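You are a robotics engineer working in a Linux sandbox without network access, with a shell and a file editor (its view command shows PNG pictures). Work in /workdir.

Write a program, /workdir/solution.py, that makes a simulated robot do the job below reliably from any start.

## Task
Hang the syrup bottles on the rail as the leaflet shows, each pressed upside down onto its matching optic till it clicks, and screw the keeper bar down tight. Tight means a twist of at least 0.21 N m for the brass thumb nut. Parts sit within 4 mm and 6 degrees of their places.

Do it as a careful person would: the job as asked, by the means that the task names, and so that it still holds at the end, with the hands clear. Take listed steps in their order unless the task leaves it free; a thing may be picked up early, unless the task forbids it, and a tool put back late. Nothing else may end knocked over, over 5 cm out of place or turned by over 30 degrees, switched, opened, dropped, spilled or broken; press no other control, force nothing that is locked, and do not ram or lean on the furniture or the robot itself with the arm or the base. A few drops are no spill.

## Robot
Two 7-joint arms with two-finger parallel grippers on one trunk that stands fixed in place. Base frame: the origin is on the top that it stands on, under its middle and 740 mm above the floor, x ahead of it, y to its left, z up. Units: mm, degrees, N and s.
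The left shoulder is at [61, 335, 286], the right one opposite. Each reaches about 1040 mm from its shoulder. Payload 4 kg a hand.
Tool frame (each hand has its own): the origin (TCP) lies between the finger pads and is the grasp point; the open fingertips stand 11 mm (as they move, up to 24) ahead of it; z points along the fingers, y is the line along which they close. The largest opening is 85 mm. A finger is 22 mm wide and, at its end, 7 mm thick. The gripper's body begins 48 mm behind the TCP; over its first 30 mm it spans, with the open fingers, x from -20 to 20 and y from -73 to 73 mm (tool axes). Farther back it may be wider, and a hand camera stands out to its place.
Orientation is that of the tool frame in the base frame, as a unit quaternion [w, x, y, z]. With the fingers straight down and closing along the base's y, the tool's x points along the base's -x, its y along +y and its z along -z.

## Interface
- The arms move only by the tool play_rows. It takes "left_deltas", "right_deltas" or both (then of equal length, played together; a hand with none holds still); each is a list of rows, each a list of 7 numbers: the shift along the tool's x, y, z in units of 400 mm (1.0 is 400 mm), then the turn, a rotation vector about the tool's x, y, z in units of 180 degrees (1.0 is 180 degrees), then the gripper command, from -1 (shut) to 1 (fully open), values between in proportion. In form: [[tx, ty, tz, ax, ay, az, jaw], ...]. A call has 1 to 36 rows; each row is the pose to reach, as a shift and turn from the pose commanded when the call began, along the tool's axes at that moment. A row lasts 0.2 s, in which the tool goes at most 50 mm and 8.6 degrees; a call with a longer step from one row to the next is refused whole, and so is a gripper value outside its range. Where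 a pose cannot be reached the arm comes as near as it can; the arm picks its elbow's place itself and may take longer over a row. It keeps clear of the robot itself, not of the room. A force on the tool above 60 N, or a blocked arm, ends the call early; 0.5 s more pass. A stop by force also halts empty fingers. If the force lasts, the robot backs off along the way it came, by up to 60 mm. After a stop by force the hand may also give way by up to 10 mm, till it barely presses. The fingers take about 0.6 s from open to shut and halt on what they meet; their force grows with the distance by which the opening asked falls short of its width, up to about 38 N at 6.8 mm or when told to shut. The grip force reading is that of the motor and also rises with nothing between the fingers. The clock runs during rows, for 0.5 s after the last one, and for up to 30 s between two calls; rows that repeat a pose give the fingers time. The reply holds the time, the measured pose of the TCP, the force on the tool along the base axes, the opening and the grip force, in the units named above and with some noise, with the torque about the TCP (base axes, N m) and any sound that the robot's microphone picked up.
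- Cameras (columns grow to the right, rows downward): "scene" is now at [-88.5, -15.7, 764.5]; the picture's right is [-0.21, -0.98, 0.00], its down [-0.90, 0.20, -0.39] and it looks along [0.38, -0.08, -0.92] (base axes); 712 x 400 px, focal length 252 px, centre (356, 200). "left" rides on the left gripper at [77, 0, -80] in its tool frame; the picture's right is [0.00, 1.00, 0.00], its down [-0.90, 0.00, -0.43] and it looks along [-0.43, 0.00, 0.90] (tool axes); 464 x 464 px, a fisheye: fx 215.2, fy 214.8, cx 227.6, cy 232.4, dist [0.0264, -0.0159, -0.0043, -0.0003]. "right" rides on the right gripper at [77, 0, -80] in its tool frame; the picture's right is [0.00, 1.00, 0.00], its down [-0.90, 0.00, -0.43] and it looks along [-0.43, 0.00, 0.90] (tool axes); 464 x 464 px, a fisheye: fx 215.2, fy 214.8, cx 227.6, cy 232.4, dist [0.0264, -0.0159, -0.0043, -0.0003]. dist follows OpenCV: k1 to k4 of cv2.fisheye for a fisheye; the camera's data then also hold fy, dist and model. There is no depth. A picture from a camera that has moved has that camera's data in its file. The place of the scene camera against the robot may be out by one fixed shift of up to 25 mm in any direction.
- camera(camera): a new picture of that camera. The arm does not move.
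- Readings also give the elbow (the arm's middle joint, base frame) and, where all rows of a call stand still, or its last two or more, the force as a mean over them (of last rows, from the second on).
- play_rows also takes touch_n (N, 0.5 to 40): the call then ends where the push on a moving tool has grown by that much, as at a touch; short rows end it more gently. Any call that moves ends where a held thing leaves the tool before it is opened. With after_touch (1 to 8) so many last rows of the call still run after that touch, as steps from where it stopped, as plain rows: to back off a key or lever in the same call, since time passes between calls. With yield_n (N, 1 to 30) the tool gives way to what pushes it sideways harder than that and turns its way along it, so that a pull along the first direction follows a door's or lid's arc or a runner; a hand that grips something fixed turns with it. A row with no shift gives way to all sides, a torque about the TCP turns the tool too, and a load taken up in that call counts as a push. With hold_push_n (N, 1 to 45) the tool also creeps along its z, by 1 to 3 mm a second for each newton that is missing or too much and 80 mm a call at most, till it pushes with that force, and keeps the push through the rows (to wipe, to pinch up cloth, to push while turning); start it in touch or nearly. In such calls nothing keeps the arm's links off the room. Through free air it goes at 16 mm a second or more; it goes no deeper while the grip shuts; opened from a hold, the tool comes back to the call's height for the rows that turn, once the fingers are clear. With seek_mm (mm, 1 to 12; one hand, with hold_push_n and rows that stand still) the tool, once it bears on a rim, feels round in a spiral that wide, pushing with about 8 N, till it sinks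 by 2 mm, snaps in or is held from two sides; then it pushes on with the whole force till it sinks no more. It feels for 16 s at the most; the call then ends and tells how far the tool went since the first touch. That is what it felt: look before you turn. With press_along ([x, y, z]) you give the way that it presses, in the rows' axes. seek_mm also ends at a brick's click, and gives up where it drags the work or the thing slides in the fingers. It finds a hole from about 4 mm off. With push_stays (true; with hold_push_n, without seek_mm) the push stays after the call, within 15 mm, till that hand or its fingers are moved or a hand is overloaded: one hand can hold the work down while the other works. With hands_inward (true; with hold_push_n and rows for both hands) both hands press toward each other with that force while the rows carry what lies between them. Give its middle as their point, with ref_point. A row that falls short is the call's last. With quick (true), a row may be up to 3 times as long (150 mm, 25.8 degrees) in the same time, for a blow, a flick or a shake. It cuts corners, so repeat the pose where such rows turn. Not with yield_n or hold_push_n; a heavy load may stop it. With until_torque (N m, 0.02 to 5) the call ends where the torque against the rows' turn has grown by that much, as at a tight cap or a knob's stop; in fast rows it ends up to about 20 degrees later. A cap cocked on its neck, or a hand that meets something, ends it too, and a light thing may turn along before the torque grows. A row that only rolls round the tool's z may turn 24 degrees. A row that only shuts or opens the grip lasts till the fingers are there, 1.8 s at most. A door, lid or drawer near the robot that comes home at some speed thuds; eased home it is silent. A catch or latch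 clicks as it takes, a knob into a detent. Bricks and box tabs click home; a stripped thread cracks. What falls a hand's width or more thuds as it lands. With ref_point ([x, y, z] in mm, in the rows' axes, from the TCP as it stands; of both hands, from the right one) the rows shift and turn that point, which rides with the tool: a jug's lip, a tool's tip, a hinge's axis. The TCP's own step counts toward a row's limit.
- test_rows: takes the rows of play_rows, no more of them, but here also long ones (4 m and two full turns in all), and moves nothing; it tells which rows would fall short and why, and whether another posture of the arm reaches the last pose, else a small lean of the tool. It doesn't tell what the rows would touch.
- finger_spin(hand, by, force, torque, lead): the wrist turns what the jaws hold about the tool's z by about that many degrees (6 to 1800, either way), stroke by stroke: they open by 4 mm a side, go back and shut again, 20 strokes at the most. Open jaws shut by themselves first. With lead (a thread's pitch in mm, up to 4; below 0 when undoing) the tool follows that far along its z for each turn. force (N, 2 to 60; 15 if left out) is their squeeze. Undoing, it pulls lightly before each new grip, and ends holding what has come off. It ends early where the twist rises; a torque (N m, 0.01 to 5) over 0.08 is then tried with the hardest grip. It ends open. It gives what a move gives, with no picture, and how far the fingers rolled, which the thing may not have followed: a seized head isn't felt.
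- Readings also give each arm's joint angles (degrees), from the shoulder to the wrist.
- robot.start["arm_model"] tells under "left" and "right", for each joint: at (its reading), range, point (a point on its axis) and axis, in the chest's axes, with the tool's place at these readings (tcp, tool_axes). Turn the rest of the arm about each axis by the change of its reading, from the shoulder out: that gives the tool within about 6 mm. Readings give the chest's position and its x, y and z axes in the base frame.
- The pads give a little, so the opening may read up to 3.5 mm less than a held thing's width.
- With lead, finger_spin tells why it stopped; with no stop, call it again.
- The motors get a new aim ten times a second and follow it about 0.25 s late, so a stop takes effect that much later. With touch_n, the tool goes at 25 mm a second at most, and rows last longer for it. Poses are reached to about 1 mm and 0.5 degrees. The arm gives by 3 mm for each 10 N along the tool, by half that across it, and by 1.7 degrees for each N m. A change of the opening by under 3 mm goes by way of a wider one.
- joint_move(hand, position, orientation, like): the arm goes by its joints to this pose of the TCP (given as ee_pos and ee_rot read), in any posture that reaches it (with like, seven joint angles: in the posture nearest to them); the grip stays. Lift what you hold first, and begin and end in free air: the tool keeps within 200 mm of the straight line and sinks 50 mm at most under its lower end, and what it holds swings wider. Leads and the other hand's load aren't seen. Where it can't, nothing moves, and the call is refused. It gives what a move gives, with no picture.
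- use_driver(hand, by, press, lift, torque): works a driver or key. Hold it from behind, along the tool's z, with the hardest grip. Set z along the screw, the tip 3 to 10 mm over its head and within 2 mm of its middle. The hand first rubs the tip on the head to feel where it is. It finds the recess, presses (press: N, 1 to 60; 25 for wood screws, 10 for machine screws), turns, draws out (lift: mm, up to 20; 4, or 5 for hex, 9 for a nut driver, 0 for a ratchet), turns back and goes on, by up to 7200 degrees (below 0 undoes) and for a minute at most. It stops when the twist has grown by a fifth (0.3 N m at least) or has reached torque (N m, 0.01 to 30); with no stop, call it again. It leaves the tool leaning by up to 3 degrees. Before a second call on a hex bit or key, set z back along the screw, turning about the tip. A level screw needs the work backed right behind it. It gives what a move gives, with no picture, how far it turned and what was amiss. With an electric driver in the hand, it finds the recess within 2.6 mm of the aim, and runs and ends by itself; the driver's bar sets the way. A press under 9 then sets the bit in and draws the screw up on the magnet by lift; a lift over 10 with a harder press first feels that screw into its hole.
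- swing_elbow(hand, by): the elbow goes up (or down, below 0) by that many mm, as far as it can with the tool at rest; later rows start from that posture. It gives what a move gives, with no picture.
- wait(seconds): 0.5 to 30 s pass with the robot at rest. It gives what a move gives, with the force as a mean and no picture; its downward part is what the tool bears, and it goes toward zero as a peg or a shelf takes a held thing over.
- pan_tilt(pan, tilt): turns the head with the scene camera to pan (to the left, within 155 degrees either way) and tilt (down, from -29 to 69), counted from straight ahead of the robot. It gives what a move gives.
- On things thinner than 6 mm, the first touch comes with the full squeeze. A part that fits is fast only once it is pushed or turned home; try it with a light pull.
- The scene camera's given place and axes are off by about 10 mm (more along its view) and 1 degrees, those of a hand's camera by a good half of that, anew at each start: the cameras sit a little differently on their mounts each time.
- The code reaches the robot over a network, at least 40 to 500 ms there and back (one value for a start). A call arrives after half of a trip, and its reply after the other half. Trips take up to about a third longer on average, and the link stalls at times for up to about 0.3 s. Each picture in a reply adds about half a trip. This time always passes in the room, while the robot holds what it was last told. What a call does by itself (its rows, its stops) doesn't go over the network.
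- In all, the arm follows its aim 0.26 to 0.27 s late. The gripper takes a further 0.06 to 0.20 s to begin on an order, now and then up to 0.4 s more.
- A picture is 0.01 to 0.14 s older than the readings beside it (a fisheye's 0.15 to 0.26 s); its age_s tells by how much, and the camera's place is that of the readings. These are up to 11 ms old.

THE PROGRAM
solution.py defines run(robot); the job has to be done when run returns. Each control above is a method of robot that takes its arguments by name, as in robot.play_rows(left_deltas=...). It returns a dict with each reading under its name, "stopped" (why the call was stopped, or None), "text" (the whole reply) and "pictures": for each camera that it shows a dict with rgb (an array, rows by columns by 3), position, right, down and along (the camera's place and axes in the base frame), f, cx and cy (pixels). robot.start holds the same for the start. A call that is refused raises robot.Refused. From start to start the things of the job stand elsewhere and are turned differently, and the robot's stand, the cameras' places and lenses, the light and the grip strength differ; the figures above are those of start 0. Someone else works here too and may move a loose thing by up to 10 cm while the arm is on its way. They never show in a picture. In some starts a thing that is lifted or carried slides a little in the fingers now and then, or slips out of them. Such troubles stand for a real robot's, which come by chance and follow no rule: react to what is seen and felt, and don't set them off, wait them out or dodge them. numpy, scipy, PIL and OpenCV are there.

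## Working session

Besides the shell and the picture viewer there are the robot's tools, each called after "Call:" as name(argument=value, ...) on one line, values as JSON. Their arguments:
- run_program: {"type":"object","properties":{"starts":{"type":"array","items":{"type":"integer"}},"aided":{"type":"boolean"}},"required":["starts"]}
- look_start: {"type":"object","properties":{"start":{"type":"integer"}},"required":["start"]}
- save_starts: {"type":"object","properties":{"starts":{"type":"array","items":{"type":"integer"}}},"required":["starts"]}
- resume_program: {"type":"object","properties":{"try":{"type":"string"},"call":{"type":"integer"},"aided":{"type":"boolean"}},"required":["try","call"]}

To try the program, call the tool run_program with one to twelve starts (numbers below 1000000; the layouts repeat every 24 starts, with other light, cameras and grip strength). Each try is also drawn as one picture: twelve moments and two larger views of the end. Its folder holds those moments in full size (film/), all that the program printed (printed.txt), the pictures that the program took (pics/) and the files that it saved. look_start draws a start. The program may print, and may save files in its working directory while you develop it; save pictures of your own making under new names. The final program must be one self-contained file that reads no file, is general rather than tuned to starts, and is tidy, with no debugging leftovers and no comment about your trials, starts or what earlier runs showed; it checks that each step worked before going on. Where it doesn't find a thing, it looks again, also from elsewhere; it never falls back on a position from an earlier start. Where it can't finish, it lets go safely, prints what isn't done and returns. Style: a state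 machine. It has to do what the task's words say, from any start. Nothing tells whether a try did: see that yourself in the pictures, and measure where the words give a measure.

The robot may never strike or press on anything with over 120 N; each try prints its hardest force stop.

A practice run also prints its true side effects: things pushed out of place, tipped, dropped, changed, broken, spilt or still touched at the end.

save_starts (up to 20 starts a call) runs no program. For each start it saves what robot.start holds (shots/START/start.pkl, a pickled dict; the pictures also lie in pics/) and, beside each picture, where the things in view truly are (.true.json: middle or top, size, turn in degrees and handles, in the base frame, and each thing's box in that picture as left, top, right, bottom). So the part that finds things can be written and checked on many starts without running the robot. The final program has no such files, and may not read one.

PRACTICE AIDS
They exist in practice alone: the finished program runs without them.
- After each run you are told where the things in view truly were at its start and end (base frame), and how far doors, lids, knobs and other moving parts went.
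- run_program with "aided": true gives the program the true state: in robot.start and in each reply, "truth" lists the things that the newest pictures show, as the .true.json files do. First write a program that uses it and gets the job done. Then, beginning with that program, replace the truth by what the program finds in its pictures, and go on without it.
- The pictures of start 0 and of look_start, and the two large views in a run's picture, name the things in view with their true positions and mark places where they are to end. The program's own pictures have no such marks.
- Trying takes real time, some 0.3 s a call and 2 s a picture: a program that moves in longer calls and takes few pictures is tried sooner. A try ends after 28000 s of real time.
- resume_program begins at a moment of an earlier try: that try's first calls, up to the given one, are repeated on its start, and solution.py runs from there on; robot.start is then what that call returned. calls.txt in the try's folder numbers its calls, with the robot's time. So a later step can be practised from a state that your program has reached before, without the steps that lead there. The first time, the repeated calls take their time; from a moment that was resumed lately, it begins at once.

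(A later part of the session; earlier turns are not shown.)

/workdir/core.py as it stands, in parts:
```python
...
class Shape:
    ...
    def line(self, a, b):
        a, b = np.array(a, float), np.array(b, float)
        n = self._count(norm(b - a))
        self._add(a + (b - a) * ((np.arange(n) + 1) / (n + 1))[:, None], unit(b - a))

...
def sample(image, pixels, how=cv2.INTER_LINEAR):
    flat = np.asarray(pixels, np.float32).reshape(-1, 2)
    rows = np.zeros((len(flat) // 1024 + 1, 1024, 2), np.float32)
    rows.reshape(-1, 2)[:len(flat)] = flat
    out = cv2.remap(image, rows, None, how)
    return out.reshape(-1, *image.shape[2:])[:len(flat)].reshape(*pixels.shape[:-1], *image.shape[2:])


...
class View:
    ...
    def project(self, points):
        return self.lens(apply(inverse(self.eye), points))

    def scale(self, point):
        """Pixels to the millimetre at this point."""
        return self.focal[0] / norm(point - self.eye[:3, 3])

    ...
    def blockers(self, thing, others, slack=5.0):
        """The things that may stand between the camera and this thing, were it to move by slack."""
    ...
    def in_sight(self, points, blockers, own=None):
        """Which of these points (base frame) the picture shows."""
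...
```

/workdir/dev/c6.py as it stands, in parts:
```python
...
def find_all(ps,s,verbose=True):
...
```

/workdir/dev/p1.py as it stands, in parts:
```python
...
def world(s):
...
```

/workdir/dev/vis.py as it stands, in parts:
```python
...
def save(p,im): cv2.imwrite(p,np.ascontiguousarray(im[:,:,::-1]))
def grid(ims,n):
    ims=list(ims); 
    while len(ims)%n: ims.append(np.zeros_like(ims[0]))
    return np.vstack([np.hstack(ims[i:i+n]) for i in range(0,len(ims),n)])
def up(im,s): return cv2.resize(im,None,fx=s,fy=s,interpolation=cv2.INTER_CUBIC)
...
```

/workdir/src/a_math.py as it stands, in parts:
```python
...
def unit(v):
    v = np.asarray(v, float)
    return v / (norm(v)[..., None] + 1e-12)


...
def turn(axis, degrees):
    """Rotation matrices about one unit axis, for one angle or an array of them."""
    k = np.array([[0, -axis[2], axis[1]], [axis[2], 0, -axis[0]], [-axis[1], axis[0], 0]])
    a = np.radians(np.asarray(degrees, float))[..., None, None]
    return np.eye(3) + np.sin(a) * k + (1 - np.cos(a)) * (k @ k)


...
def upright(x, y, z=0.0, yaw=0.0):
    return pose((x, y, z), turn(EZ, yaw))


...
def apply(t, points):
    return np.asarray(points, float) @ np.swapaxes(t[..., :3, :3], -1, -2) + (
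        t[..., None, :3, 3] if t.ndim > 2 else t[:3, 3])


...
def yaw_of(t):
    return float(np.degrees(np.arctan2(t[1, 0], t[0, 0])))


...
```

```bash
cd /workdir; cat src/f_plan.py src/g_grasp.py src/h_fit.py
```

```text
def mast():
    """The robot's own fixed parts between the arms."""
    foot = make_solid(((-135, 64), (-33, 33), (0, 128)), ((-215, -45), (-90, 90), (690, 840)),
                      lathes=[([(53, 0), (53, 58)], (-8, 0))])
    pole = make_solid(((-38, 38), (-23, 23), (0, 660)))
    return [Thing("robot", foot, np.eye(4)), Thing("robot", pole, pose((0, 0, 100), turn(EY, -14.5)))]


class Space:
    """The free space for one arm, with its fingers and its load as they are or will be."""

    def __init__(self, arm, obstacles, other_balls, wall, opening, load=None):
        self.arm, self.obstacles, self.other, self.wall = arm, obstacles, other_balls, wall
        self.hand_balls = tool_balls(opening)
        if load is not None:
            kind, in_hand = load
            balls = np.array(LOAD_BALLS[kind], float)
            self.hand_balls = np.vstack([self.hand_balls, np.column_stack([apply(in_hand, balls[:, :3]), balls[:, 3]])])

    def _gaps(self, centres, radii, cap):
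        flat, r = centres.reshape(-1, 3), np.tile(radii, len(centres))
        gap = np.minimum(flat[:, 2], flat[:, 0] - self.wall) - r
        for thing in self.obstacles:
            hull = apply(thing.at, thing.shape.corners)
            reach = (r + cap)[:, None]
            near = np.flatnonzero(((flat > hull.min(0) - reach) & (flat < hull.max(0) + reach)).all(1))
            if len(near):
                gap[near] = np.minimum(gap[near], thing.shape.distance(apply(inverse(thing.at), flat[near])) - r[near])
        squares = (flat ** 2).sum(1)[:, None] - 2 * flat @ self.other[:, :3].T + (self.other[:, :3] ** 2).sum(1)
        gap = np.minimum(gap, (np.sqrt(np.maximum(squares, 0)) - self.other[:, 3]).min(1) - r)
        return np.minimum(gap.reshape(centres.shape[:2]).min(1), cap)

    def _column_gaps(self, centres, radii):
        offset = centres - self.arm.shoulder
        offset[..., 2] = np.maximum(offset[..., 2], 0)
        return (norm(offset) - radii - 48).min(1)

    def hand_gap(self, tools, cap=40.0):
        """The least gap of the hand and its load, for each tool pose."""
        centres, radii = apply(tools, self.hand_balls[:, :3]), self.hand_balls[:, 3]
        return np.minimum(self._gaps(centres, radii, cap), self._column_gaps(centres, radii))

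    def gap(self, q, cap=40.0):
        """The least gap of the whole arm, for each posture."""
        tools, links = self.arm.links(q)
        radii = self.arm.LINK_RADII
        gap = np.minimum(self.hand_gap(tools, cap), self._gaps(links[:, 2:], radii[2:], cap))
        gap = np.minimum(gap, self._column_gaps(links[:, 10:], radii[10:] - 8))
        own = apply(inverse(tools), links[:, :8])
        apart = norm(own[:, :, None] - self.hand_balls[:, :3]) - self.hand_balls[:, 3] - (radii[:8, None] - 8)
        return np.minimum(gap, apart.min((1, 2)))

    def passable(self, a, b, need):
        """Whether the straight way in joint space keeps the gap; need holds it for both ends and between."""
        n = int(np.sum(np.abs(b - a) * [10, 12, 8, 8, 4, 5, 2]) / 45) + 2
        share = np.linspace(0, 1, n)
        for part in (share[2::4], share):
            q = a + (b - a) * part[:, None]
            if len(q) and (self.gap(q) < need(q)).any():
                return False
        return True

    def route(self, start, goal, rng, margin=22.0, tries=500):
        """Joint waypoints from start to goal, or None."""
        ends = np.array([start, goal])
        at_ends = np.minimum(self.gap(ends) - 2, margin)

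        def need(q):
            away = np.abs(q[:, None] - ends).max(2)
            return np.minimum((at_ends + 0.6 * np.maximum(away - 8, 0)).min(1), margin)

        if self.passable(start, goal, need):
            return [start, goal]
        low = np.maximum(ends.min(0) - 45, self.arm.limits[:, 0] + 6)
        high = np.minimum(ends.max(0) + 45, self.arm.limits[:, 1] - 6)
        trees = [([start], [-1]), ([goal], [-1])]

        def grow(tree, toward, stride):
            nodes, parents = tree
            i = int(norm((np.array(nodes) - toward) * [1, 1, 1, 1, 0.5, 0.6, 0.3]).argmin())
            step = toward - nodes[i]
            new = nodes[i] + step * min(1, stride / (np.abs(step).max() + 1e-9))
            if not self.passable(nodes[i], new, need):
                return None
            nodes.append(new)
            parents.append(i)
            return new

        def branch(tree):
            nodes, parents = tree
            i = len(nodes) - 1
            while i >= 0:
                yield nodes[i]
                i = parents[i]

        for attempt in range(tries):
            new = grow(trees[attempt % 2], rng.uniform(low, high), rng.uniform(15, 60))
            if new is not None and grow(trees[1 - attempt % 2], new, 360) is not None:
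                return self._shorten(list(branch(trees[0]))[::-1] + list(branch(trees[1]))[1:], need)
        return None

    def _shorten(self, path, need):
        for _ in range(2):
            path = [p for a, b in zip(path, path[1:]) for p in (a, (a + b) / 2)] + path[-1:]
            out, i = [path[0]], 0
            while i < len(path) - 1:
                i = next(j for j in range(len(path) - 1, i, -1) if j == i + 1 or self.passable(path[i], path[j], need))
                out.append(path[i])
            path = out[::-1]
        return path


def rate_strokes(arm, stations):
    """Rate straight strokes of the tool.

    stations is a list of (space, tool poses), one pose for each candidate. The first station is where the work
    is done. Returns rows of (candidate, merit, posture at the second station), the best first.
    """
    count = len(stations[0][1])
    alive = np.arange(count)
    for space, tools in stations:
        if len(alive):
            alive = alive[space.hand_gap(tools[alive]) > 0]
    if not len(alive):
        return []
    first, index = arm.postures(stations[0][1][alive])
    index, merit = alive[index], np.full(len(first), 100.0)
    entry = first
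    for number, (space, tools) in enumerate(stations):
        if not len(index):
            return []
        q, reached = arm.follow(tools[index], first, rounds=6)
        ease = np.min([arm.room(q) - 3, np.abs(q[:, 5]) - 10, q[:, 3] - 16], axis=0)
        keep = np.flatnonzero(reached & (ease > 0) & (np.abs(q - first).max(1) < 50))
        gap = space.gap(q[keep]) if len(keep) else np.zeros(0)
        keep, gap = keep[gap > 0], gap[gap > 0]
        entry = q if number == 1 else entry
        first, entry, index = first[keep], entry[keep], index[keep]
        merit = np.min([merit[keep], 2 * np.minimum(ease[keep], 15), 20 + np.minimum(gap, 10)], axis=0)
    if not len(index):
        return []
    elbow = arm.forward(first)[1][:, 3, 2]
    merit = merit - np.maximum(0, 560 - elbow) / 15 - np.maximum(0, np.abs(first[:, 2]) - 100) / 10
    return [(index[i], merit[i], entry[i]) for i in np.argsort(-merit)]
class Handling:
    """How one kind of part is gripped and put in its place."""

    def __init__(self, width, spare, rise, grips):
        self.width, self.opening, self.rise = width, min(FULL_OPENING, width + spare), rise
        self.grips = np.array([g for g, _ in grips])
        self.costs = np.array([c for _, c in grips], float)


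def grip(centre, heading, lean, ahead):
    """A tool pose in a part's frame.

    The camera's side faces heading; lean tips the wrist toward that side (below zero) or away from it;
    the point centre lies so far ahead of the TCP.
    """
    r = turn(EZ, heading) @ turn(EY, -lean) @ np.diag([1.0, -1, -1])
    return pose(np.array(centre, float) - ahead * r[:, 2], r)


LEANS = (-45, -35, -25, -15, 0, 15, 25, 35, 45)
HANDLING = {
    "bracket": Handling(36.3, 20, 55, [(grip((0, 0, 30), h, lean, 10), abs(lean) / 6)
                                       for h in (90, -90) for lean in LEANS]),
    "optic": Handling(41.4, 20, 38, [(grip((0, 0, 73), h + turned, lean, 6), abs(lean) / 6 + abs(turned) / 6 + extra)
                                     for h, extra in ((180, 0), (0, 3)) for turned in (-30, -15, 0, 15, 30)
                                     for lean in LEANS]),
    "bottle": Handling(48.8, 26, 34, [(grip((0, 0, z), 180 + turned, lean, 3), (90 - lean) / 5 + abs(turned) / 8 + z / 10)
                                      for z in (72, 84) for turned in range(-40, 41, 10) for lean in (88, 82, 76, 70)]),
    "sleeve": Handling(21.4, 22, 82, [(grip((0, 0, 32), h, lean, 10), abs(lean) / 4)
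                                      for h in range(0, 360, 30) for lean in (-30, -15, 0, 15, 30)]),
    "nut": Handling(30.4, 20, 14, [(grip((0, 0, 3), h, 0, fingertip(30.4)), 0) for h in range(0, 360, 15)]),
    "bar": Handling(30.0, 22, 38, [(grip((0, y, 0.5), h, lean, fingertip(30) + abs(lean) / 6), abs(y) / 10 + abs(lean) / 3)
                                   for y in (0, -44, 44) for h in (90, -90) for lean in (-15, 0, 15)]),
}


def seat(kind, y):
    """Where a part ends, in the stand's frame."""
    bracket_z = RAIL_TOP - SLOT_TOP
    optic_z = bracket_z + BRACKET_TOP - HOOK_UNDERSIDE
    bar_z = POST_TOP + SLEEVE_HEIGHT
    return {"bracket": upright(RAIL_X - SLOT_X, y, bracket_z),
            "optic": upright(POST_X, y, optic_z),
            "bottle": pose((POST_X, y, optic_z + COLLAR_TOP + BOTTLE_HEIGHT), turn(EX, 180)),
            "sleeve": upright(POST_X, y, POST_TOP),
            "bar": upright(POST_X, 0, bar_z),
            "nut": upright(POST_X, y, bar_z + BAR_THICKNESS)}[kind]
STILL = np.zeros((1, 3))
ON_TABLE = (10, 10, 0.05, 0.02, 0.02, 10)
IN_FINGERS = (4, 0.4, 4, 1, 5, 1)
LOOSELY = (3, 3, 3, 3, 3, 3)


def lattice(*spans):
    """Shifts on a grid; each span is (half width, step)."""
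    axes = [np.arange(-int(half / step), int(half / step) + 1) * step for half, step in spans]
    return np.stack(np.meshgrid(*axes, *[[0.0]] * (3 - len(spans))), -1).reshape(-1, 3)


def without(things, *left_out):
    return [thing for thing in things if all(thing is not other for other in left_out)]


def search(thing, views, others, seeds, moves, blur=1.2):
    """The best pose among the seeds and their moves, and how well the views bear it out, from 0 to 1."""
    slack = norm(moves).max() + max(norm(apply(seed, thing.shape.middle) - apply(seeds[0], thing.shape.middle)) for seed in seeds)
    blockers = [view.blockers(thing.moved(seeds[0]), without(others, thing), slack) for view in views]
    merits = []
    for seed in seeds:
        sums, counts = map(sum, zip(*[view.support(thing.moved(seed), near, moves, blur) for view, near in zip(views, blockers)]))
        edges, patches = sums / (counts + [[4], [1]])
        merits.append(0.6 * edges + 0.4 * patches if thing.shape.patches else edges)
    i, j = np.unravel_index(np.argmax(merits), (len(seeds), len(moves)))
    return shifted(seeds[i], moves[j]), float(merits[i][j])


def merit(thing, views, others):
    return search(thing, views, others, [thing.at], STILL, 0.7)[1]


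def nearest_views(point, views, others, count=4):
    """The views that show this point best."""
    marker = Thing("point", SHAPES["nut"], pose(point))
    points = point + lattice((12, 12), (12, 12))
    worth = [(view.in_sight(points, view.blockers(marker, others)).mean() + 0.01) * view.scale(point) for view in views]
    return [views[i] for i in np.argsort(worth)[::-1][:count]]


def edge_terms(view, thing, others, reach):
    """Edge misses in pixels, their weights, and how a twist of the thing or of the camera changes them."""
    points, pixels, normals = view.edges(thing, view.blockers(thing, others))
    if not len(points):
        return np.zeros(0), np.zeros(0), np.zeros((0, 6)), np.zeros((0, 6))
    miss, weight = view.match(pixels, normals, reach)
    p = apply(inverse(view.eye), points)
    slope = np.column_stack([np.sum((view.lens(p + 0.01 * e) - pixels) * normals, 1) / 0.01 for e in np.eye(3)])
    pivot = view.tool if thing.hand else thing.pivot
    own = slope @ view.eye[:3, :3].T @ pivot[:3, :3]
    return (miss, weight / (1 + (miss / (0.25 * reach)) ** 2),
            np.hstack([own, np.radians(np.cross(apply(inverse(pivot), points), own))]),
            -np.hstack([slope, np.radians(np.cross(p, slope))]))


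def fit(free, views, others, reaches=(3, 3, 2, 2, 1.5, 1.5), cameras=()):
    """Draw the things onto the pictures' edges, and the cameras' mounts with them where these are named.

    free maps each thing to how far its pose may be off, along and about the axes of its pivot.
    """
    things = list(free)
    spread = np.concatenate([*free.values(), *[(5, 5, 8, 0.7, 0.7, 0.7)] * len(cameras)])
    gone = np.concatenate([np.zeros(6 * len(things)), *[untwist(camera.mount) for camera in cameras]])
    for reach in reaches:
        h, g = np.diag(spread ** -2.0), -gone / spread ** 2
        for (i, thing), view in itertools.product(enumerate(things), views):
            if thing.hand in (None, view.hand):
                miss, weight, by_thing, by_camera = edge_terms(view, thing, [*without(others, *things), *things], reach)
                j = np.zeros((len(miss), len(spread) // 6, 6))
                j[:, i] = by_thing
                if view.camera in cameras:
                    j[:, len(things) + cameras.index(view.camera)] = by_camera
                j = j.reshape(len(miss), len(spread))
                h, g = h + j.T @ (j * weight[:, None]), g + j.T @ (weight * miss)
        change = np.linalg.solve(h, g)
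        gone += change
        for item, step in zip([*things, *cameras], change.reshape(-1, 6)):
            if isinstance(item, Camera):
                item.mount = item.mount @ twist(step)
            else:
                item.at = item.pivot @ twist(step) @ inverse(item.pivot) @ item.at
```

```bash
cd /workdir; cat src/i_find.py src/m_rig.py; cat dev/e6.py
```

```text
SURE, LIKELY = 0.6, 0.53
CELL = 4.0
GROUND = np.stack(np.meshgrid(np.arange(-200, 600, CELL), np.arange(-900, 600, CELL), [0.0], indexing="ij"), -1)[:, :, 0]


def rough_calibration(view):
    """Learn a camera's place from the finger pads in its picture, and the table's hue in it."""
    (pads, rest), screens = view.screens, view.screens
    view.screens = [rest]
    at, _ = search(pads, [view], [], [np.eye(4)], lattice((16, 2), (16, 2), (22, 2.5)), blur=2.5)
    at, _ = search(pads, [view], [], [at], lattice((3, 0.75), (3, 0.75), (4.5, 1.5)))
    view.camera.mount = pose(-at[:3, 3] @ MOUNT[:3, :3])
    fit({pads: [0.01] * 6}, [view], [], cameras=[view.camera])
    view.screens = screens
    points = view.tool[:3, 3] * [0, 1, 0] + 280 * EX + lattice((100, 10), (200, 10))
    red, blue = view.hues
    view.camera.table_hue = float(np.median(sample(blue - red, view.project(points[view.in_sight(points, screens)]))))


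def chart(views, tone, z):
    """How far the views agree that there is this tone at each place of the ground grid, at this height."""
    points = (GROUND + z * EZ).reshape(-1, 3)
    total, weight = np.zeros(len(points)), np.full(len(points), 0.05)
    for view in views:
        pixels = view.project(points)
        w = np.minimum(view.scale(points), 0.6) * sample(view.clear, pixels)
        total, weight = total + w * sample(view.tones[tone], pixels), weight + w
    return np.float32(total / weight).reshape(GROUND.shape[:2])


def spread(image, x, y=None):
    return cv2.GaussianBlur(image, (0, 0), (y or x) / CELL, sigmaY=x / CELL)


def peaks(image, count, apart):
    top = (image == ndimage.maximum_filter(image, int(2 * apart / CELL) + 1)) & (image > 0.15 * image.max())
    return GROUND[top][np.argsort(-image[top])[:count]]


def best_of(thing, views, others, trials, freedom=ON_TABLE, blur=1.5):
    """Search each trial (seeds, moves), fit the most promising ones, and return the best thing with its merit."""
    found = sorted((search(thing, views, others, *trial, blur) for trial in trials), key=lambda f: -f[1])
    best = (None, 0.0)
    for at, rough in found[:3]:
        if rough > found[0][1] - 0.05:
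            candidate = thing.moved(at)
            fit({candidate: freedom}, views, others)
            best = max(best, (candidate, merit(candidate, views, others)), key=lambda f: f[1])
    return best


def find_stand(views, others):
    """The stand, by its three labels in a row."""
    labels = [spread(chart(views, colour, 8.3), 9, 14) for colour in COLOURS]
    cells = int(PITCH / CELL)
    rows = np.max([np.roll(a, cells, 1) * b * np.roll(c, -cells, 1) for a, b, c in itertools.permutations(labels)], axis=0)
    trials = [([upright(*label, yaw) @ upright(-47, 0) for yaw in range(-10, 11, 2)], lattice((9, 3), (15, 3)))
              for label in peaks(rows, 2, 60)]
    return best_of(Thing("stand", SHAPES["stand"], np.eye(4)), views, others, trials, blur=2.0)


def read_labels(stand, views):
    """Where each colour belongs along the rail."""
    def strength(colour, y):
        points = apply(stand.at, (47, y, 8.3) + lattice((6, 2), (28, 2)))
        return sum(sample(view.tones[colour], view.project(points[view.in_sight(points, view.screens, stand)])).sum() for view in views)

    strengths = {(colour, y): strength(colour, y) for colour in COLOURS for y in (-PITCH, 0, PITCH)}
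    return dict(max((list(zip(COLOURS, ys)) for ys in itertools.permutations((-PITCH, 0, PITCH))),
                    key=lambda order: sum(strengths[place] for place in order)))


def find_leaflet(views, others):
    """The leaflet's board, by the red and the green bottle in its view from above."""
    red, green = (spread(chart(views, colour, 36), 16) for colour in ("red", "green"))
    pairs = np.roll(red, 11, 1) * np.roll(green, -11, 1) * (clearance(others, GROUND + 30 * EZ) > 30)
    lean = pose((17, -101, 6.8), turn(EY, -30))
    trials = [([upright(*panel, yaw) @ lean for yaw in range(-24, 41, 4)], lattice((24, 6), (24, 6)))
              for panel in peaks(pairs, 3, 50)]
    return best_of(Thing("leaflet", SHAPES["leaflet"], np.eye(4)), views, others, trials, blur=2.0)


def clearance(things, points):
    flat = points.reshape(-1, 3)
    return np.min([t.shape.distance(apply(inverse(t.at), flat)) for t in things], axis=0).reshape(points.shape[:-1])


def on_table(stand, points, margin=0.0):
    x, y, _ = np.moveaxis(apply(inverse(stand.at), points), -1, 0)
    return (x > TABLE_BACK + margin) & (x < TABLE_FRONT - margin) & (np.abs(y) < TABLE_SIDE - margin)


# For each kind: the tone that gives it away, that tone's height and radius, and the step in which its turn is tried.
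SIGNS = {"bottle": ("own", 100, 20, 360), "optic": ("own", 77, 19, 20), "bracket": ("grey", 38, 16, 15),
         "sleeve": ("white", 45, 9, 360), "nut": ("yellow", 15, 13, 360)}


def find_part(part, views, others, allowed):
    """A part that stands on the table, anywhere on the allowed cells of the ground grid."""
    tone, z, radius, step = SIGNS[part.kind]
    image = chart(views, part.colour if tone == "own" else tone, z)
    image = (spread(image, 0.6 * radius) - spread(image, 1.8 * radius)) * allowed
    places = [p for p in peaks(image, 14, 1.5 * radius) if clearance(others, p + z * EZ) > 0.6 * radius][:3]
    best = (None, 0.0)
    for place in places:
        near = nearest_views(place + z * EZ, views, others)
        turns = [upright(*place, yaw) for yaw in range(0, 360, 3 * step)]
        at, _ = search(part, near, others, turns, lattice((15, 3), (15, 3)), 2.0)
        turns = [at @ upright(0, 0, 0, yaw) for yaw in range(0, 360, step)]
        best = max(best, best_of(part, near, others, [(turns, lattice((4, 2), (4, 2)))]), key=lambda f: f[1])
        if best[1] > SURE:
            break
    return best


def label_turn(bottle, views, others):
    """How far a bottle must be turned about its axis for its label to lie as seen, and how clearly that shows."""
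    angles = np.arange(0, 360, 4)
    normals = turn(EZ, angles) @ EX
    own = (24.5 * normals[:, None] + np.arange(26, 78, 5)[:, None] * EZ).reshape(-1, 3)
    total, weight = np.zeros(len(angles)), np.zeros(len(angles))
    for view in views:
        at = view.place_of(bottle)
        points = apply(at, own)
        facing = np.sum(unit(view.eye[:3, 3] - points) * np.repeat(normals @ at[:3, :3].T, len(own) // len(angles), 0), 1)
        w = ramp(facing, 0.35, 0.7) * view.scale(points) * view.in_sight(points, view.blockers(bottle, others))
        rgb = sample(view.rgb, view.project(points)) + 8
        pale = ramp(rgb.min(1) / rgb.max(1), 0.45, 0.62)
        total += (w * (2 * pale - 1)).reshape(len(angles), -1).mean(1)
        weight += w.reshape(len(angles), -1).mean(1)
    paleness = total / (weight + 0.1)
    fits = (np.abs(wrap(angles[:, None] - angles)) <= 43) @ paleness
    rival = fits[np.abs(wrap(angles - angles[fits.argmax()])) > 18].max()
    return float(wrap(angles[fits.argmax()])), float(min(fits.max() / 4, fits.max() - rival) / 4)


def find_bar(bar, views, others, allowed):
    """The bar, flat or tipped off its rest."""
    blobs, count = ndimage.label((chart(views, "blue", 16) * allowed) > 0.3)
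    if not count:
        return None, 0.0
    points = GROUND[blobs == np.bincount(blobs.ravel())[1:].argmax() + 1]
    along = np.linalg.svd(points - points.mean(0), full_matrices=False)[2][0]
    reach = points @ along
    middle = points.mean(0) + along * ((reach.max() + reach.min()) / 2 - reach.mean())
    level = upright(*middle[:2], 0, wrap(np.degrees(np.arctan2(along[1], along[0])) - 90, 180))
    trials = [([level @ pose(z * EZ, turn(EY, tilt)) @ upright(0, 0, -BAR_THICKNESS / 2)], lattice((6, 2), (12, 3)))
              for z, tilt in ((16, 0), (4, 0), (11, 30), (11, -30))]
    return best_of(bar, views, others, trials, (5, 5, 2, 0.5, 8, 3))
class Setback(Exception):
    """A step did not work out; the job takes stock and tries again."""


class Hand:
    """One arm with its gripper and camera: what it reads, and the calls that move it."""

    def __init__(self, name, rig):
        self.name, self.rig, self.arm = name, rig, Arm(name, rig.robot.start)
        self.opening = FULL_OPENING
        self.bias = np.zeros(3)

    def read(self, what):
        return np.array(self.rig.now[f"{self.name}_{what}"], float)

    @property
    def joints(self):
        return self.read("joint angles")

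    @property
    def width(self):
        return float(self.read("gripper_width"))

    @property
    def force(self):
        return self.read("mean force" if f"{self.name}_mean force" in self.rig.now else "ft_force")

    @property
    def tool(self):
        return pose(self.read("ee_pos") + self.bias, Rotation.from_quat(np.roll(self.read("ee_rot"), -1)).as_matrix())

    def balls(self, q=None):
        """Balls (x, y, z, radius) that hold the whole arm."""
        tool, links = self.arm.links(self.joints if q is None else q)
        own = tool_balls(self.opening)
        return np.vstack([np.column_stack([links[0], self.arm.LINK_RADII]),
                          np.column_stack([apply(tool[0], own[:, :3]), own[:, 3]]),
                          [(*self.arm.shoulder[:2], z, 54) for z in (30, 90, 150, 210)]])

    def picture(self):
        self.rig.call("wait", seconds=0.5)
        view = View(self.rig.call("camera", camera=self.name)["pictures"][self.name], self.name, self.rig.mounts)
        self.bias = view.tool[:3, 3] - self.read("ee_pos")
        return view

    def step(self, change, pace=25.0, rest=0, **options):
        """Move straight by change (a pose in the tool's frame), pace mm a row. Returns why it stopped, if it did."""
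        way = untwist(change)
        count = int(np.clip(max(norm(way[:3]) / pace, norm(way[3:]) / min(7.0, pace / 2)) + 1, 1, 36 - rest))
        shares = np.r_[np.arange(1, count + 1) / count, np.ones(rest)]
        rows = [[*(s * way / np.repeat([400, 180], 3)).tolist(), self.opening / 42.5 - 1] for s in shares]
        return self.rig.call("play_rows", **{f"{self.name}_deltas": rows}, **options)["stopped"]

    def shift(self, by, **options):
        return self.step(pose(np.asarray(by, float) @ self.tool[:3, :3]), **options)

    def move(self, goal, start=None, **options):
        """Move through free air to a pose."""
        stopped = self.step(inverse(self.tool if start is None else start) @ goal, **options)
        if stopped:
            raise Setback(f"the {self.name} hand was stopped: {stopped}")

    def open_to(self, opening):
        self.opening = float(np.clip(opening, 0, FULL_OPENING))
        self.step(np.eye(4), rest=1)

    def swing(self, goal, depth=0):
        """Go straight through joint space, in stretches short enough to leave the arm no choice."""
        start = self.joints
        count = int((np.abs(goal - start) / [45, 35, 45, 45, 60, 45, 100]).max()) + 1
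        for i in range(1, count + 1):
            q = start + (goal - start) * i / count
            tool = self.arm.forward(q)[0][0]
            try:
                reply = self.rig.call("joint_move", hand=self.name, position=tool[:3, 3].tolist(), like=q.tolist(),
                                      orientation=np.roll(Rotation.from_matrix(tool[:3, :3]).as_quat(), 1).tolist())
            except self.rig.robot.Refused as refusal:
                if depth == 2:
                    raise Setback(f"the {self.name} arm found no way: {refusal}") from refusal
                self.swing((self.joints + q) / 2, depth + 1)
                self.swing(q, depth + 1)
                continue
            if reply["stopped"]:
                raise Setback(f"the {self.name} arm was stopped: {reply['stopped']}")


class Rig:
    """The robot, with its newest readings."""

    def __init__(self, robot):
        self.robot, self.now = robot, robot.start
        self.mounts = {name: np.eye(4) for name in HANDS}
        self.hands = [Hand(name, self) for name in HANDS]

    def call(self, control, **arguments):
        reply = getattr(self.robot, control)(**arguments)
        if "left_ee_pos" in reply:
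            self.now = reply
        return reply

    def other(self, hand):
        return self.hands[hand is self.hands[0]]
SURVEY=[("right",(350,-290,335),180),("right",(330,-620,335),180),("right",(210,-570,340),90),
        ("left",(350,-70,335),180),("left",(320,210,335),180),("left",(200,90,340),-90)]
PARK={'left':np.array([-45,5,0,85,0,90,0.]),'right':np.array([-50,5,0,85,0,90,0.])}
def run(robot):
    import time,pickle
    rig=Rig(robot); rng=np.random.default_rng(0)
    unknown=[Thing('unknown',make_solid(((-400,520),(-900,450),(0,255))),np.eye(4))]+mast()
    H=dict(zip(HANDS,rig.hands)); log=[]
    def go(h,q):
        sp=Space(h.arm,unknown,rig.other(h).balls(),-200,85)
        path=sp.route(h.joints,q,rng)
        if path is None: print('no route'); return False
        for p in path[1:]: h.swing(p)
        print(h.name,len(path),'err',np.abs(h.joints-q).max().round(1),q.round(),rig.now['time'])
        return True
    go(H['left'],np.array([-10,5,0,85,0,90,H['left'].joints[6]]))
    for i,(n,p,hd) in enumerate(SURVEY):
        h=H[n]; sp=Space(h.arm,unknown,rig.other(h).balls(),-200,85)
        q,_=h.arm.postures(grip(p,hd,0,0)[None]); ok=(h.arm.room(q)>8)&(sp.gap(q)>15); q=q[ok]
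        if not len(q): print('no posture',i); continue
        q=q[(np.abs(q-h.joints)*[1,1,1,1,.6,.6,.3]).sum(1).argmin()]
        if go(h,q): h.picture(); log.append({k:rig.now[k] for k in ('left_joint angles','right_joint angles','left_gripper_width','right_gripper_width')})
        if i==2: go(h,np.r_[PARK['right'][:6],h.joints[6]])
    pickle.dump(log,open('survey.pkl','wb'))
```

```bash
cd /workdir; cat dev/dv.py dev/c4.py dev/c6.py dev/p1.py dev/fake.py tru.py; ls runs runs/009_start24 runs/009_start24/pics shots/0 shots/0/pics 2>/dev/null
```

```text
from core import *
import dev.vis as V, glob, json, time, pickle
np.set_printoptions(suppress=True,precision=2,linewidth=170)
def cams(): return {h:Camera(h) for h in HANDS}
def lv(p,C,w=85.3):
    h='left' if 'left' in p else 'right'
    return View(V.load(p),C[h],gripper(h,w))
def draw(v,things,s=2,crop=None,gam=.8,pads=True):
    im=(255*(v.rgb/255)**gam).astype(np.uint8); x0,y0,x1,y1=crop or (0,0,464,464)
    im=np.ascontiguousarray(V.up(im[y0:y1,x0:x1],s))
    for t in list(things)+v.screens[:pads]:
        if t.hand not in (None,v.hand) or not len(t.shape.points): continue
        _,px,_=v.edges(t,v.blockers(t,things),2000)
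        for p in (px-[x0,y0]+.5)*s-.5:
            cv2.circle(im,(int(round(p[0]*16)),int(round(p[1]*16))),int(4+4*min(s,2)),(0,255,255) if t.kind!='gripper' else (255,0,255),-1,cv2.LINE_AA,4)
    return im
from dev.dv import *
def setup(ps):
    C=cams(); vs=[lv(p,C) for p in ps]
    for h in HANDS: rough_calibration(next(v for v in vs if v.hand==h))
    return C,vs
def calib(C,vs,things):
    first=[next(v for v in vs if v.hand==h) for h in HANDS]
    free={t:ON_TABLE for t in things}
    for v in first: free[Thing('pads',v.screens[0].shape,np.eye(4),hand=v.hand)]=(.15,.1,.15,.05,.05,.05)
    sc=[v.screens for v in vs]
    for v in vs: v.screens=v.screens[1:]
    fit(free,vs,mast(),(4,4,3,3,2,2,1.5,1.5),list(C.values()))
    for v,s in zip(vs,sc): v.screens=s
if __name__=='__main__':
  for r in ('009_start24','009_start33','009_start39','009_start44'):
    t=time.time(); C,vs=setup(sorted(glob.glob(f'runs/{r}/pics/*t.png'))); print(time.time()-t,[c.table_hue for c in C.values()])
    st=find_stand(vs,mast()); print(time.time()-t,untwist(st.at),merit(st,vs,mast()),[untwist(c.mount) for c in C.values()])
    calib(C,vs,[st]); print(time.time()-t,untwist(st.at),merit(st,vs,mast()),[untwist(c.mount) for c in C.values()])
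    if r=='009_start39': V.save('v/a.png',V.grid([draw(v,[st],2,(0,0,464,340)) for v in vs[2:]],2))
    ims=[np.uint8(255*np.dstack([chart(vs,a,z) for a in abc]))[::-1,::-1] for abc,z in ((('red','green','blue'),8),(('red','green','yellow'),78),(('grey',)*3,40),(('white',)*3,45),(('brass',)*3,18))]
    globals().setdefault('G',[]).extend(ims)
  V.save('v/b.png',V.grid(G,5))
from dev.c4 import *
from dev.p1 import world
import sys
def bases(): return [Thing('robot',make_solid(lathes=[([(48,0),(48,330)],(61,y)) for y in (335,-335)]),np.eye(4))]
def find_all(ps,s,verbose=True):
    t0=time.time(); C,vs=setup(ps); fixed=mast()+bases()
    st,m=find_stand(vs,fixed); calib(C,vs,[st]); fixed.append(st); out=[f'{s} stand {st.at[:2,3].round(1)} {m:.2f} {list(read_labels(st,vs).values())}']
    L,m=find_leaflet(vs,fixed); out.append(f'leaf {untwist(L.at)[[0,1]].round()} {yaw_of(L.at):.0f} {m:.2f}' if L else 'no leaf')
    if L and m>.3: fixed.append(L)
    allowed=on_table(st,GROUND); W=world(s%24); parts=[]
    for kind,col in [('bottle',c) for c in COLOURS]+[('optic',c) for c in COLOURS]+[('bar',None)]+[('bracket',None)]*4+[('nut',None)]*3+[('sleeve',None)]*3:
        p=Thing(kind,SHAPES[kind],np.eye(4),col)
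        p,m=(find_bar if kind=='bar' else find_part)(p,vs,fixed+parts,allowed)
        extra=sum(q.kind==kind for q in parts)=={'bracket':3,'nut':2,'sleeve':2}.get(kind,9)
        if p is None: out.append(f'{kind[:3]} none'); continue
        if extra: out.append(f'({m:.2f})'); continue
        if kind=='bottle': a,c=label_turn(p,vs,fixed+parts); p.at=p.at@upright(0,0,0,a); out.append(f'[{c:.2f}]')
        w=min([w for w in W if w.kind==kind and (col is None or w.colour==col)],key=lambda w:norm(w.middle-p.middle))
        e=norm((w.middle-p.middle if kind=='bar' else w.at[:3,3]-p.at[:3,3])[:2]); a=wrap(yaw_of(p.at)-yaw_of(w.at))
        out.append(f'{kind[:3]} {m:.2f} {e:.1f}'+('' if kind in('nut','sleeve') else f'/{a:.0f}')+('!!!' if e>4 or (abs(a)>12 and kind not in('nut','sleeve')) else '')); parts.append(p)
    if verbose: print(' '.join(out),f'{time.time()-t0:.0f}s',flush=True)
    return C,vs,fixed,parts
if __name__=='__main__':
  for a in sys.argv[1:]:
    if '_' in a: ps=sorted(glob.glob(f'runs/{a}/pics/*t.png'))[:8]; s=int(a.split('start')[1])
    else: ps=sorted(glob.glob(f'shots/{a}/pics/*t.png')); s=int(a)
    find_all(ps,s)
from core import *
import pickle,time,sys
from tru import truth
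np.set_printoptions(suppress=True,precision=0,linewidth=160)
ST=pickle.load(open('dev/stands.pkl','rb')); ST[12]=np.array([177,-208,0])
def world(s):
    T=[]
    for t in truth(s):
        k=t['name'].split()[-1]; x,y,z=t['centre']; yaw=t['yaw']-90; col=t['name'].split()[0]
        if k=='leaflet': continue
        if k=='optic': at=upright(x,y,0,yaw)@upright(9,0)
        elif k=='bottle': at=upright(x,y,0,yaw+180)
        elif k=='bar': at=upright(x,y,z-4,yaw)
        else: at=upright(x,y,0,yaw)
        T.append(Thing(k,SHAPES[k],at,col))
    return T
PARK={'left':np.array([-45,5,0,85,0,90,0.]),'right':np.array([-50,5,0,85,0,90,0.])}
def balls(arm,q):
    tool,l=arm.links(q); tb=tool_balls(85)
    col=[(*arm.shoulder[:2],z,56) for z in (30,90,150,210)]
    return np.vstack([np.column_stack([l[0],arm.LINK_RADII]),np.column_stack([apply(tool[0],tb[:,:3]),tb[:,3]]),col])
if __name__=='__main__':
  for s in map(int,sys.argv[1:]):
    d=pickle.load(open(f'shots/{s}/start.pkl','rb')); A={h:Arm(h,d) for h in HANDS}
    stand=Thing('stand',SHAPES['stand'],upright(ST[s][0],ST[s][1],0,ST[s][2])); T=world(s); t0=time.time(); line=[]
    for kind in ('bracket','optic','bottle','sleeve','bar','nut'):
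        H=HANDLING[kind]; parts=[t for t in T if t.kind==kind]
        ys={'bracket':[88,0,-88],'sleeve':[155,-155],'nut':[155,-155],'bar':[0]}.get(kind) or [{'green':88,'yellow':0,'red':-88}[t.colour] for t in parts]
        if kind in('bracket','sleeve','nut'): parts.sort(key=lambda t:-t.at[1,3])
        def ends(h,t,at,rise,back):
            ob=[o for o in T if o is not t]+[stand]+mast(); oth=balls(A[HANDS[1-HANDS.index(h)]],PARK[HANDS[1-HANDS.index(h)]])
            sp=Space(A[h],ob,oth,stand.at[0,3]-390,H.opening); G=at@H.grips
            r=rate_strokes(A[h],[(sp,G),(sp,shifted(G,[0,0,rise])),(sp,G@pose((0,0,-back/2))),(sp,G@pose((0,0,-back)))])
            m=np.full(len(G),-99.)
            for i,me,q in r[::-1]: m[i]=me
            return m
        for t,y in zip(parts,ys):
            txt=f'{kind[:3]}{y:+d}:'
            for h in HANDS:
                a=ends(h,t,t.at,50,55); b=ends(h,t,stand.at@seat(kind,y),H.rise,45)
                if kind in ('sleeve','nut'):
                    L=np.round(H.grips[:,2,0],2); both=max(min(a[L==l].max(),b[L==l].max())-H.costs[L==l].min() for l in set(L))
                else: both=(np.minimum(a,b)-H.costs).max()
                f=lambda v:'--' if v<-50 else f'{v:.0f}'
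                txt+=f'{h[0]}({f((a-H.costs).max())},{f((b-H.costs).max())},{f(both)})'
            line.append(txt)
        for t,y in zip(parts,ys): t.at=stand.at@seat(kind,y)
    print(s,f'{time.time()-t0:.0f}s',' '.join(line))
from core import *
import pickle
class Fake:
    class Refused(Exception): pass
    def __init__(s,n):
        s.start=pickle.load(open(f'/workdir/shots/{n}/start.pkl','rb')); s.now=dict(s.start); s.arms={h:Arm(h,s.start) for h in HANDS}; s.calls=0
    def set(s,h,q):
        t=s.arms[h].forward(q)[0][0]; s.now=dict(s.now); s.calls+=1
        s.now[h+'_joint angles']=list(q); s.now[h+'_ee_pos']=list(t[:3,3]); s.now[h+'_ee_rot']=list(np.roll(Rotation.from_matrix(t[:3,:3]).as_quat(),1)); s.now['stopped']=None
        return s.now
    def joint_move(s,hand,position,orientation,like): return s.set(hand,np.array(like))
    def wait(s,seconds): return s.now
    def camera(s,camera): return s.start
import json,glob,numpy as np
def truth(s):
    out=[]
    for c in ('scene','left','right'):
        for t in json.load(open(f'/workdir/shots/{s}/pics/000_{c}.true.json'))['things']:
            if not any(o['name']==t['name'] and o['centre']==t['centre'] for o in out): out.append(t)
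    return out
runs:
001_start1
004_start9
005_start22
006_start22
007_start22
008_start3
009_start24
009_start33
009_start39
009_start44

runs/009_start24:
calls.txt
film
film.png
pics
printed.txt
solution.py
survey.pkl

runs/009_start24/pics:
000_left.json
000_left.png
000_right.json
000_right.png
000_scene.json
000_scene.png
009_right.json
009_right.png
017_right.json
017_right.png
025_right.json
025_right.png
031_left.json
031_left.png
035_left.json
035_left.png
040_left.json
040_left.png

shots/0:
pics
start.pkl

shots/0/pics:
000_left.json
000_left.png
000_left.true.json
000_right.json
000_right.png
000_right.true.json
000_scene.json
000_scene.png
000_scene.true.json
```

View /workdir/start0/pics/000_scene.png

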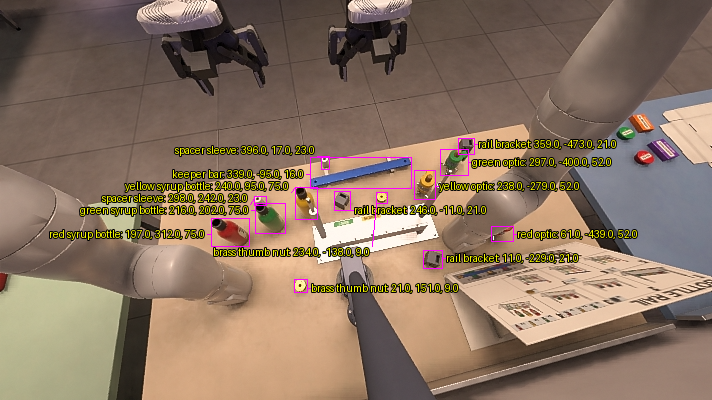

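```bash
cd /workdir; export OMP_NUM_THREADS=1 OPENBLAS_NUM_THREADS=1; cat dev/vis.py | head -40; cat > dev/l1.py <<'E'
from dev.c6 import *
# unwrap bottle side for each view
rows=[]
for a in sys.argv[1:]:
    ps=sorted(glob.glob(f'runs/{a}/pics/*t.png'))[:8]; s=int(a.split('start')[1])
    C,vs,fixed,parts=find_all(ps,s)
    W=world(s%24)
    for b in parts[:3]:
        w=[w for w in W if w.kind=='bottle' and w.colour==b.colour][0]
        at=upright(*b.at[:2,3],0,yaw_of(w.at)); ang=np.arange(-180,180,2.); zs=np.arange(100,0,-1.5)
        n=turn(EZ,ang)@EX
        P=apply(at,(24.4*n[None]+zs[:,None,None]*EZ).reshape(-1,3)); N=np.tile(n@at[:3,:3].T,(len(zs),1))
        best=np.zeros(len(P)); im=np.zeros((len(P),3))
        for v in vs:
            f=np.sum(unit(v.eye[:3,3]-P)*N,1)*v.scale(P)*v.in_sight(P,v.blockers(b,fixed+parts))
            c=sample(v.rgb,v.project(P)); u=f>np.maximum(best,.03); im[u]=c[u]; best[u]=f[u]
        im=V.up(np.uint8(255*(im.reshape(len(zs),len(ang),3)/255)**.7),2).copy()
        for t in (-90,0,90): cv2.line(im,(t+180,0),(t+180,10),(0,255,255),1)
        cv2.putText(im,f'{s} {yaw_of(w.at):.0f}',(5,15),0,.5,(255,255,255))
        rows.append(im)
V.save('v/a.png',V.grid(rows,3))
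E
python -m dev.l1 009_start24 009_start33 009_start39 009_start44
```

```text
import json,cv2,numpy as np,glob
def load(path):
    c=json.load(open(path.replace('.png','.json')))
    for k in ('position','right','down','along','dist'):
        if k in c: c[k]=np.array(c[k])
    c['rgb']=cv2.imread(path)[:,:,::-1].copy(); return c
def proj(c,P):
    d=np.asarray(P,float)-c['position']; x=d@c['right']; y=d@c['down']; z=d@c['along']
    if 'dist' in c:
        r=np.hypot(x,y)+1e-9; t=np.arctan2(r,z); k=c['dist']; td=t*(1+k[0]*t**2+k[1]*t**4+k[2]*t**6+k[3]*t**8)
        return np.stack([c['cx']+c['f']*td*x/r,c['cy']+c['fy']*td*y/r],-1)
    return np.stack([c['cx']+c['f']*x/z,c['cy']+c['f']*y/z],-1)
def ortho(c,O,U,V,w,h,s):
    u,v=np.meshgrid((np.arange(int(w*s))+.5)/s-w/2,(np.arange(int(h*s))+.5)/s-h/2)
    P=np.array(O)+u[...,None]*np.array(U)+v[...,None]*np.array(V)
    m=proj(c,P).astype(np.float32)
    return cv2.remap(c['rgb'],m[...,0],m[...,1],cv2.INTER_CUBIC)
def save(p,im): cv2.imwrite(p,np.ascontiguousarray(im[:,:,::-1]))
def grid(ims,n):
    ims=list(ims); 
    while len(ims)%n: ims.append(np.zeros_like(ims[0]))
    return np.vstack([np.hstack(ims[i:i+n]) for i in range(0,len(ims),n)])
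def up(im,s): return cv2.resize(im,None,fx=s,fy=s,interpolation=cv2.INTER_CUBIC)
def ruled(c,O,U,V,w,h,s,step=10,g=0.8):
    im=(255*(ortho(c,O,U,V,w,h,s)/255.)**g).astype(np.uint8); O=np.array(O,float)
    u0=O@np.array(U); v0=O@np.array(V); ov=im.copy()
    for u in np.arange(np.ceil((u0-w/2)/step)*step,u0+w/2,step):
        x=int((u-u0+w/2)*s); cv2.line(ov,(x,0),(x,im.shape[0]),(0,255,255),1)
    for v in np.arange(np.ceil((v0-h/2)/step)*step,v0+h/2,step):
        y=int((v-v0+h/2)*s); cv2.line(ov,(0,y),(im.shape[1],y),(0,255,255),1)
    im=cv2.addWeighted(im,.8,ov,.2,0)
    for u in np.arange(np.ceil((u0-w/2)/step/2)*step*2,u0+w/2,step*2): cv2.putText(im,f'{u:.0f}',(int((u-u0+w/2)*s)-8,10),0,.35,(255,0,255),1)
    for v in np.arange(np.ceil((v0-h/2)/step/2)*step*2,v0+h/2,step*2): cv2.putText(im,f'{v:.0f}',(0,int((v-v0+h/2)*s)+4),0,.35,(255,0,255),1)
    return im
def cal(c,M):
    T=np.eye(4); T[:3,:3]=np.column_stack([c['right'],c['down'],c['along']]); T[:3,3]=c['position']; T=T@M
    c=dict(c); c['right'],c['down'],c['along'],c['position']=T[:3,:4].T; return c
24 stand [129. -90.] 0.72 [88.0, 0, -88.0] leaf [ -33. -460.] 1 0.64 [0.18] bot 0.60 0.5/-73!!! [0.28] bot 0.64 0.4/-39!!! [0.59] bot 0.69 0.2/-33!!! opt 0.63 1.1/0 opt 0.62 1.0/0 opt 0.72 1.0/-0 bar 0.77 0.4/0 bra 0.68 0.6/-1 bra 0.64 0.7/-0 bra 0.60 0.7/-0 (0.50) nut 0.76 0.2 nut 0.74 0.5 (0.17) sle 0.75 0.2 sle 0.78 0.9 (0.48) 18s
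33 stand [ 180. -239.] 0.73 [88.0, 0, -88.0] leaf [ 110. -607.] 19 0.76 [0.16] bot 0.62 0.8/-121!!! [0.21] bot 0.70 1.2/37!!! [0.73] bot 0.73 1.0/-43!!! opt 0.67 2.3/-1 opt 0.69 0.6/-0 opt 0.72 2.1/-0 bar 0.70 0.9/0 bra 0.70 0.3/-1 bra 0.68 0.8/0 bra 0.65 0.4/-0 (0.49) nut 0.71 0.6 nut 0.62 0.7 (0.24) sle 0.74 1.4 sle 0.70 0.8 (0.44) 12s
39 stand [ 180. -240.] 0.73 [88.0, 0, -88.0] leaf [  -5. -624.] 3 0.72 [0.23] bot 0.56 1.1/-90!!! [0.73] bot 0.64 0.7/-40!!! [0.32] bot 0.67 0.8/-41!!! opt 0.71 1.0/-1 opt 0.60 1.1/0 opt 0.74 1.6/1 bar 0.78 0.2/-0 bra 0.67 0.4/0 bra 0.66 0.5/-0 bra 0.71 0.6/0 (0.38) nut 0.78 0.8 nut 0.60 0.4 (0.12) sle 0.73 0.9 sle 0.74 0.9 (0.41) 11s
44 stand [ 179. -241.] 0.58 [88.0, 0, -88.0] leaf [  94. -617.] 9 0.70 [0.15] bot 0.57 1.9/-101!!! [0.56] bot 0.63 1.1/40!!! [0.42] bot 0.67 2.8/-44!!! opt 0.67 1.7/-0 opt 0.73 1.1/0 opt 0.73 0.8/-0 bar 0.71 1.3/-0 bra 0.68 0.9/1 bra 0.65 1.4/-1 bra 0.65 0.6/0 (0.50) nut 0.77 0.5 nut 0.70 1.0 nut none sle 0.65 1.4 sle 0.62 2.7 (0.42) 10s
```

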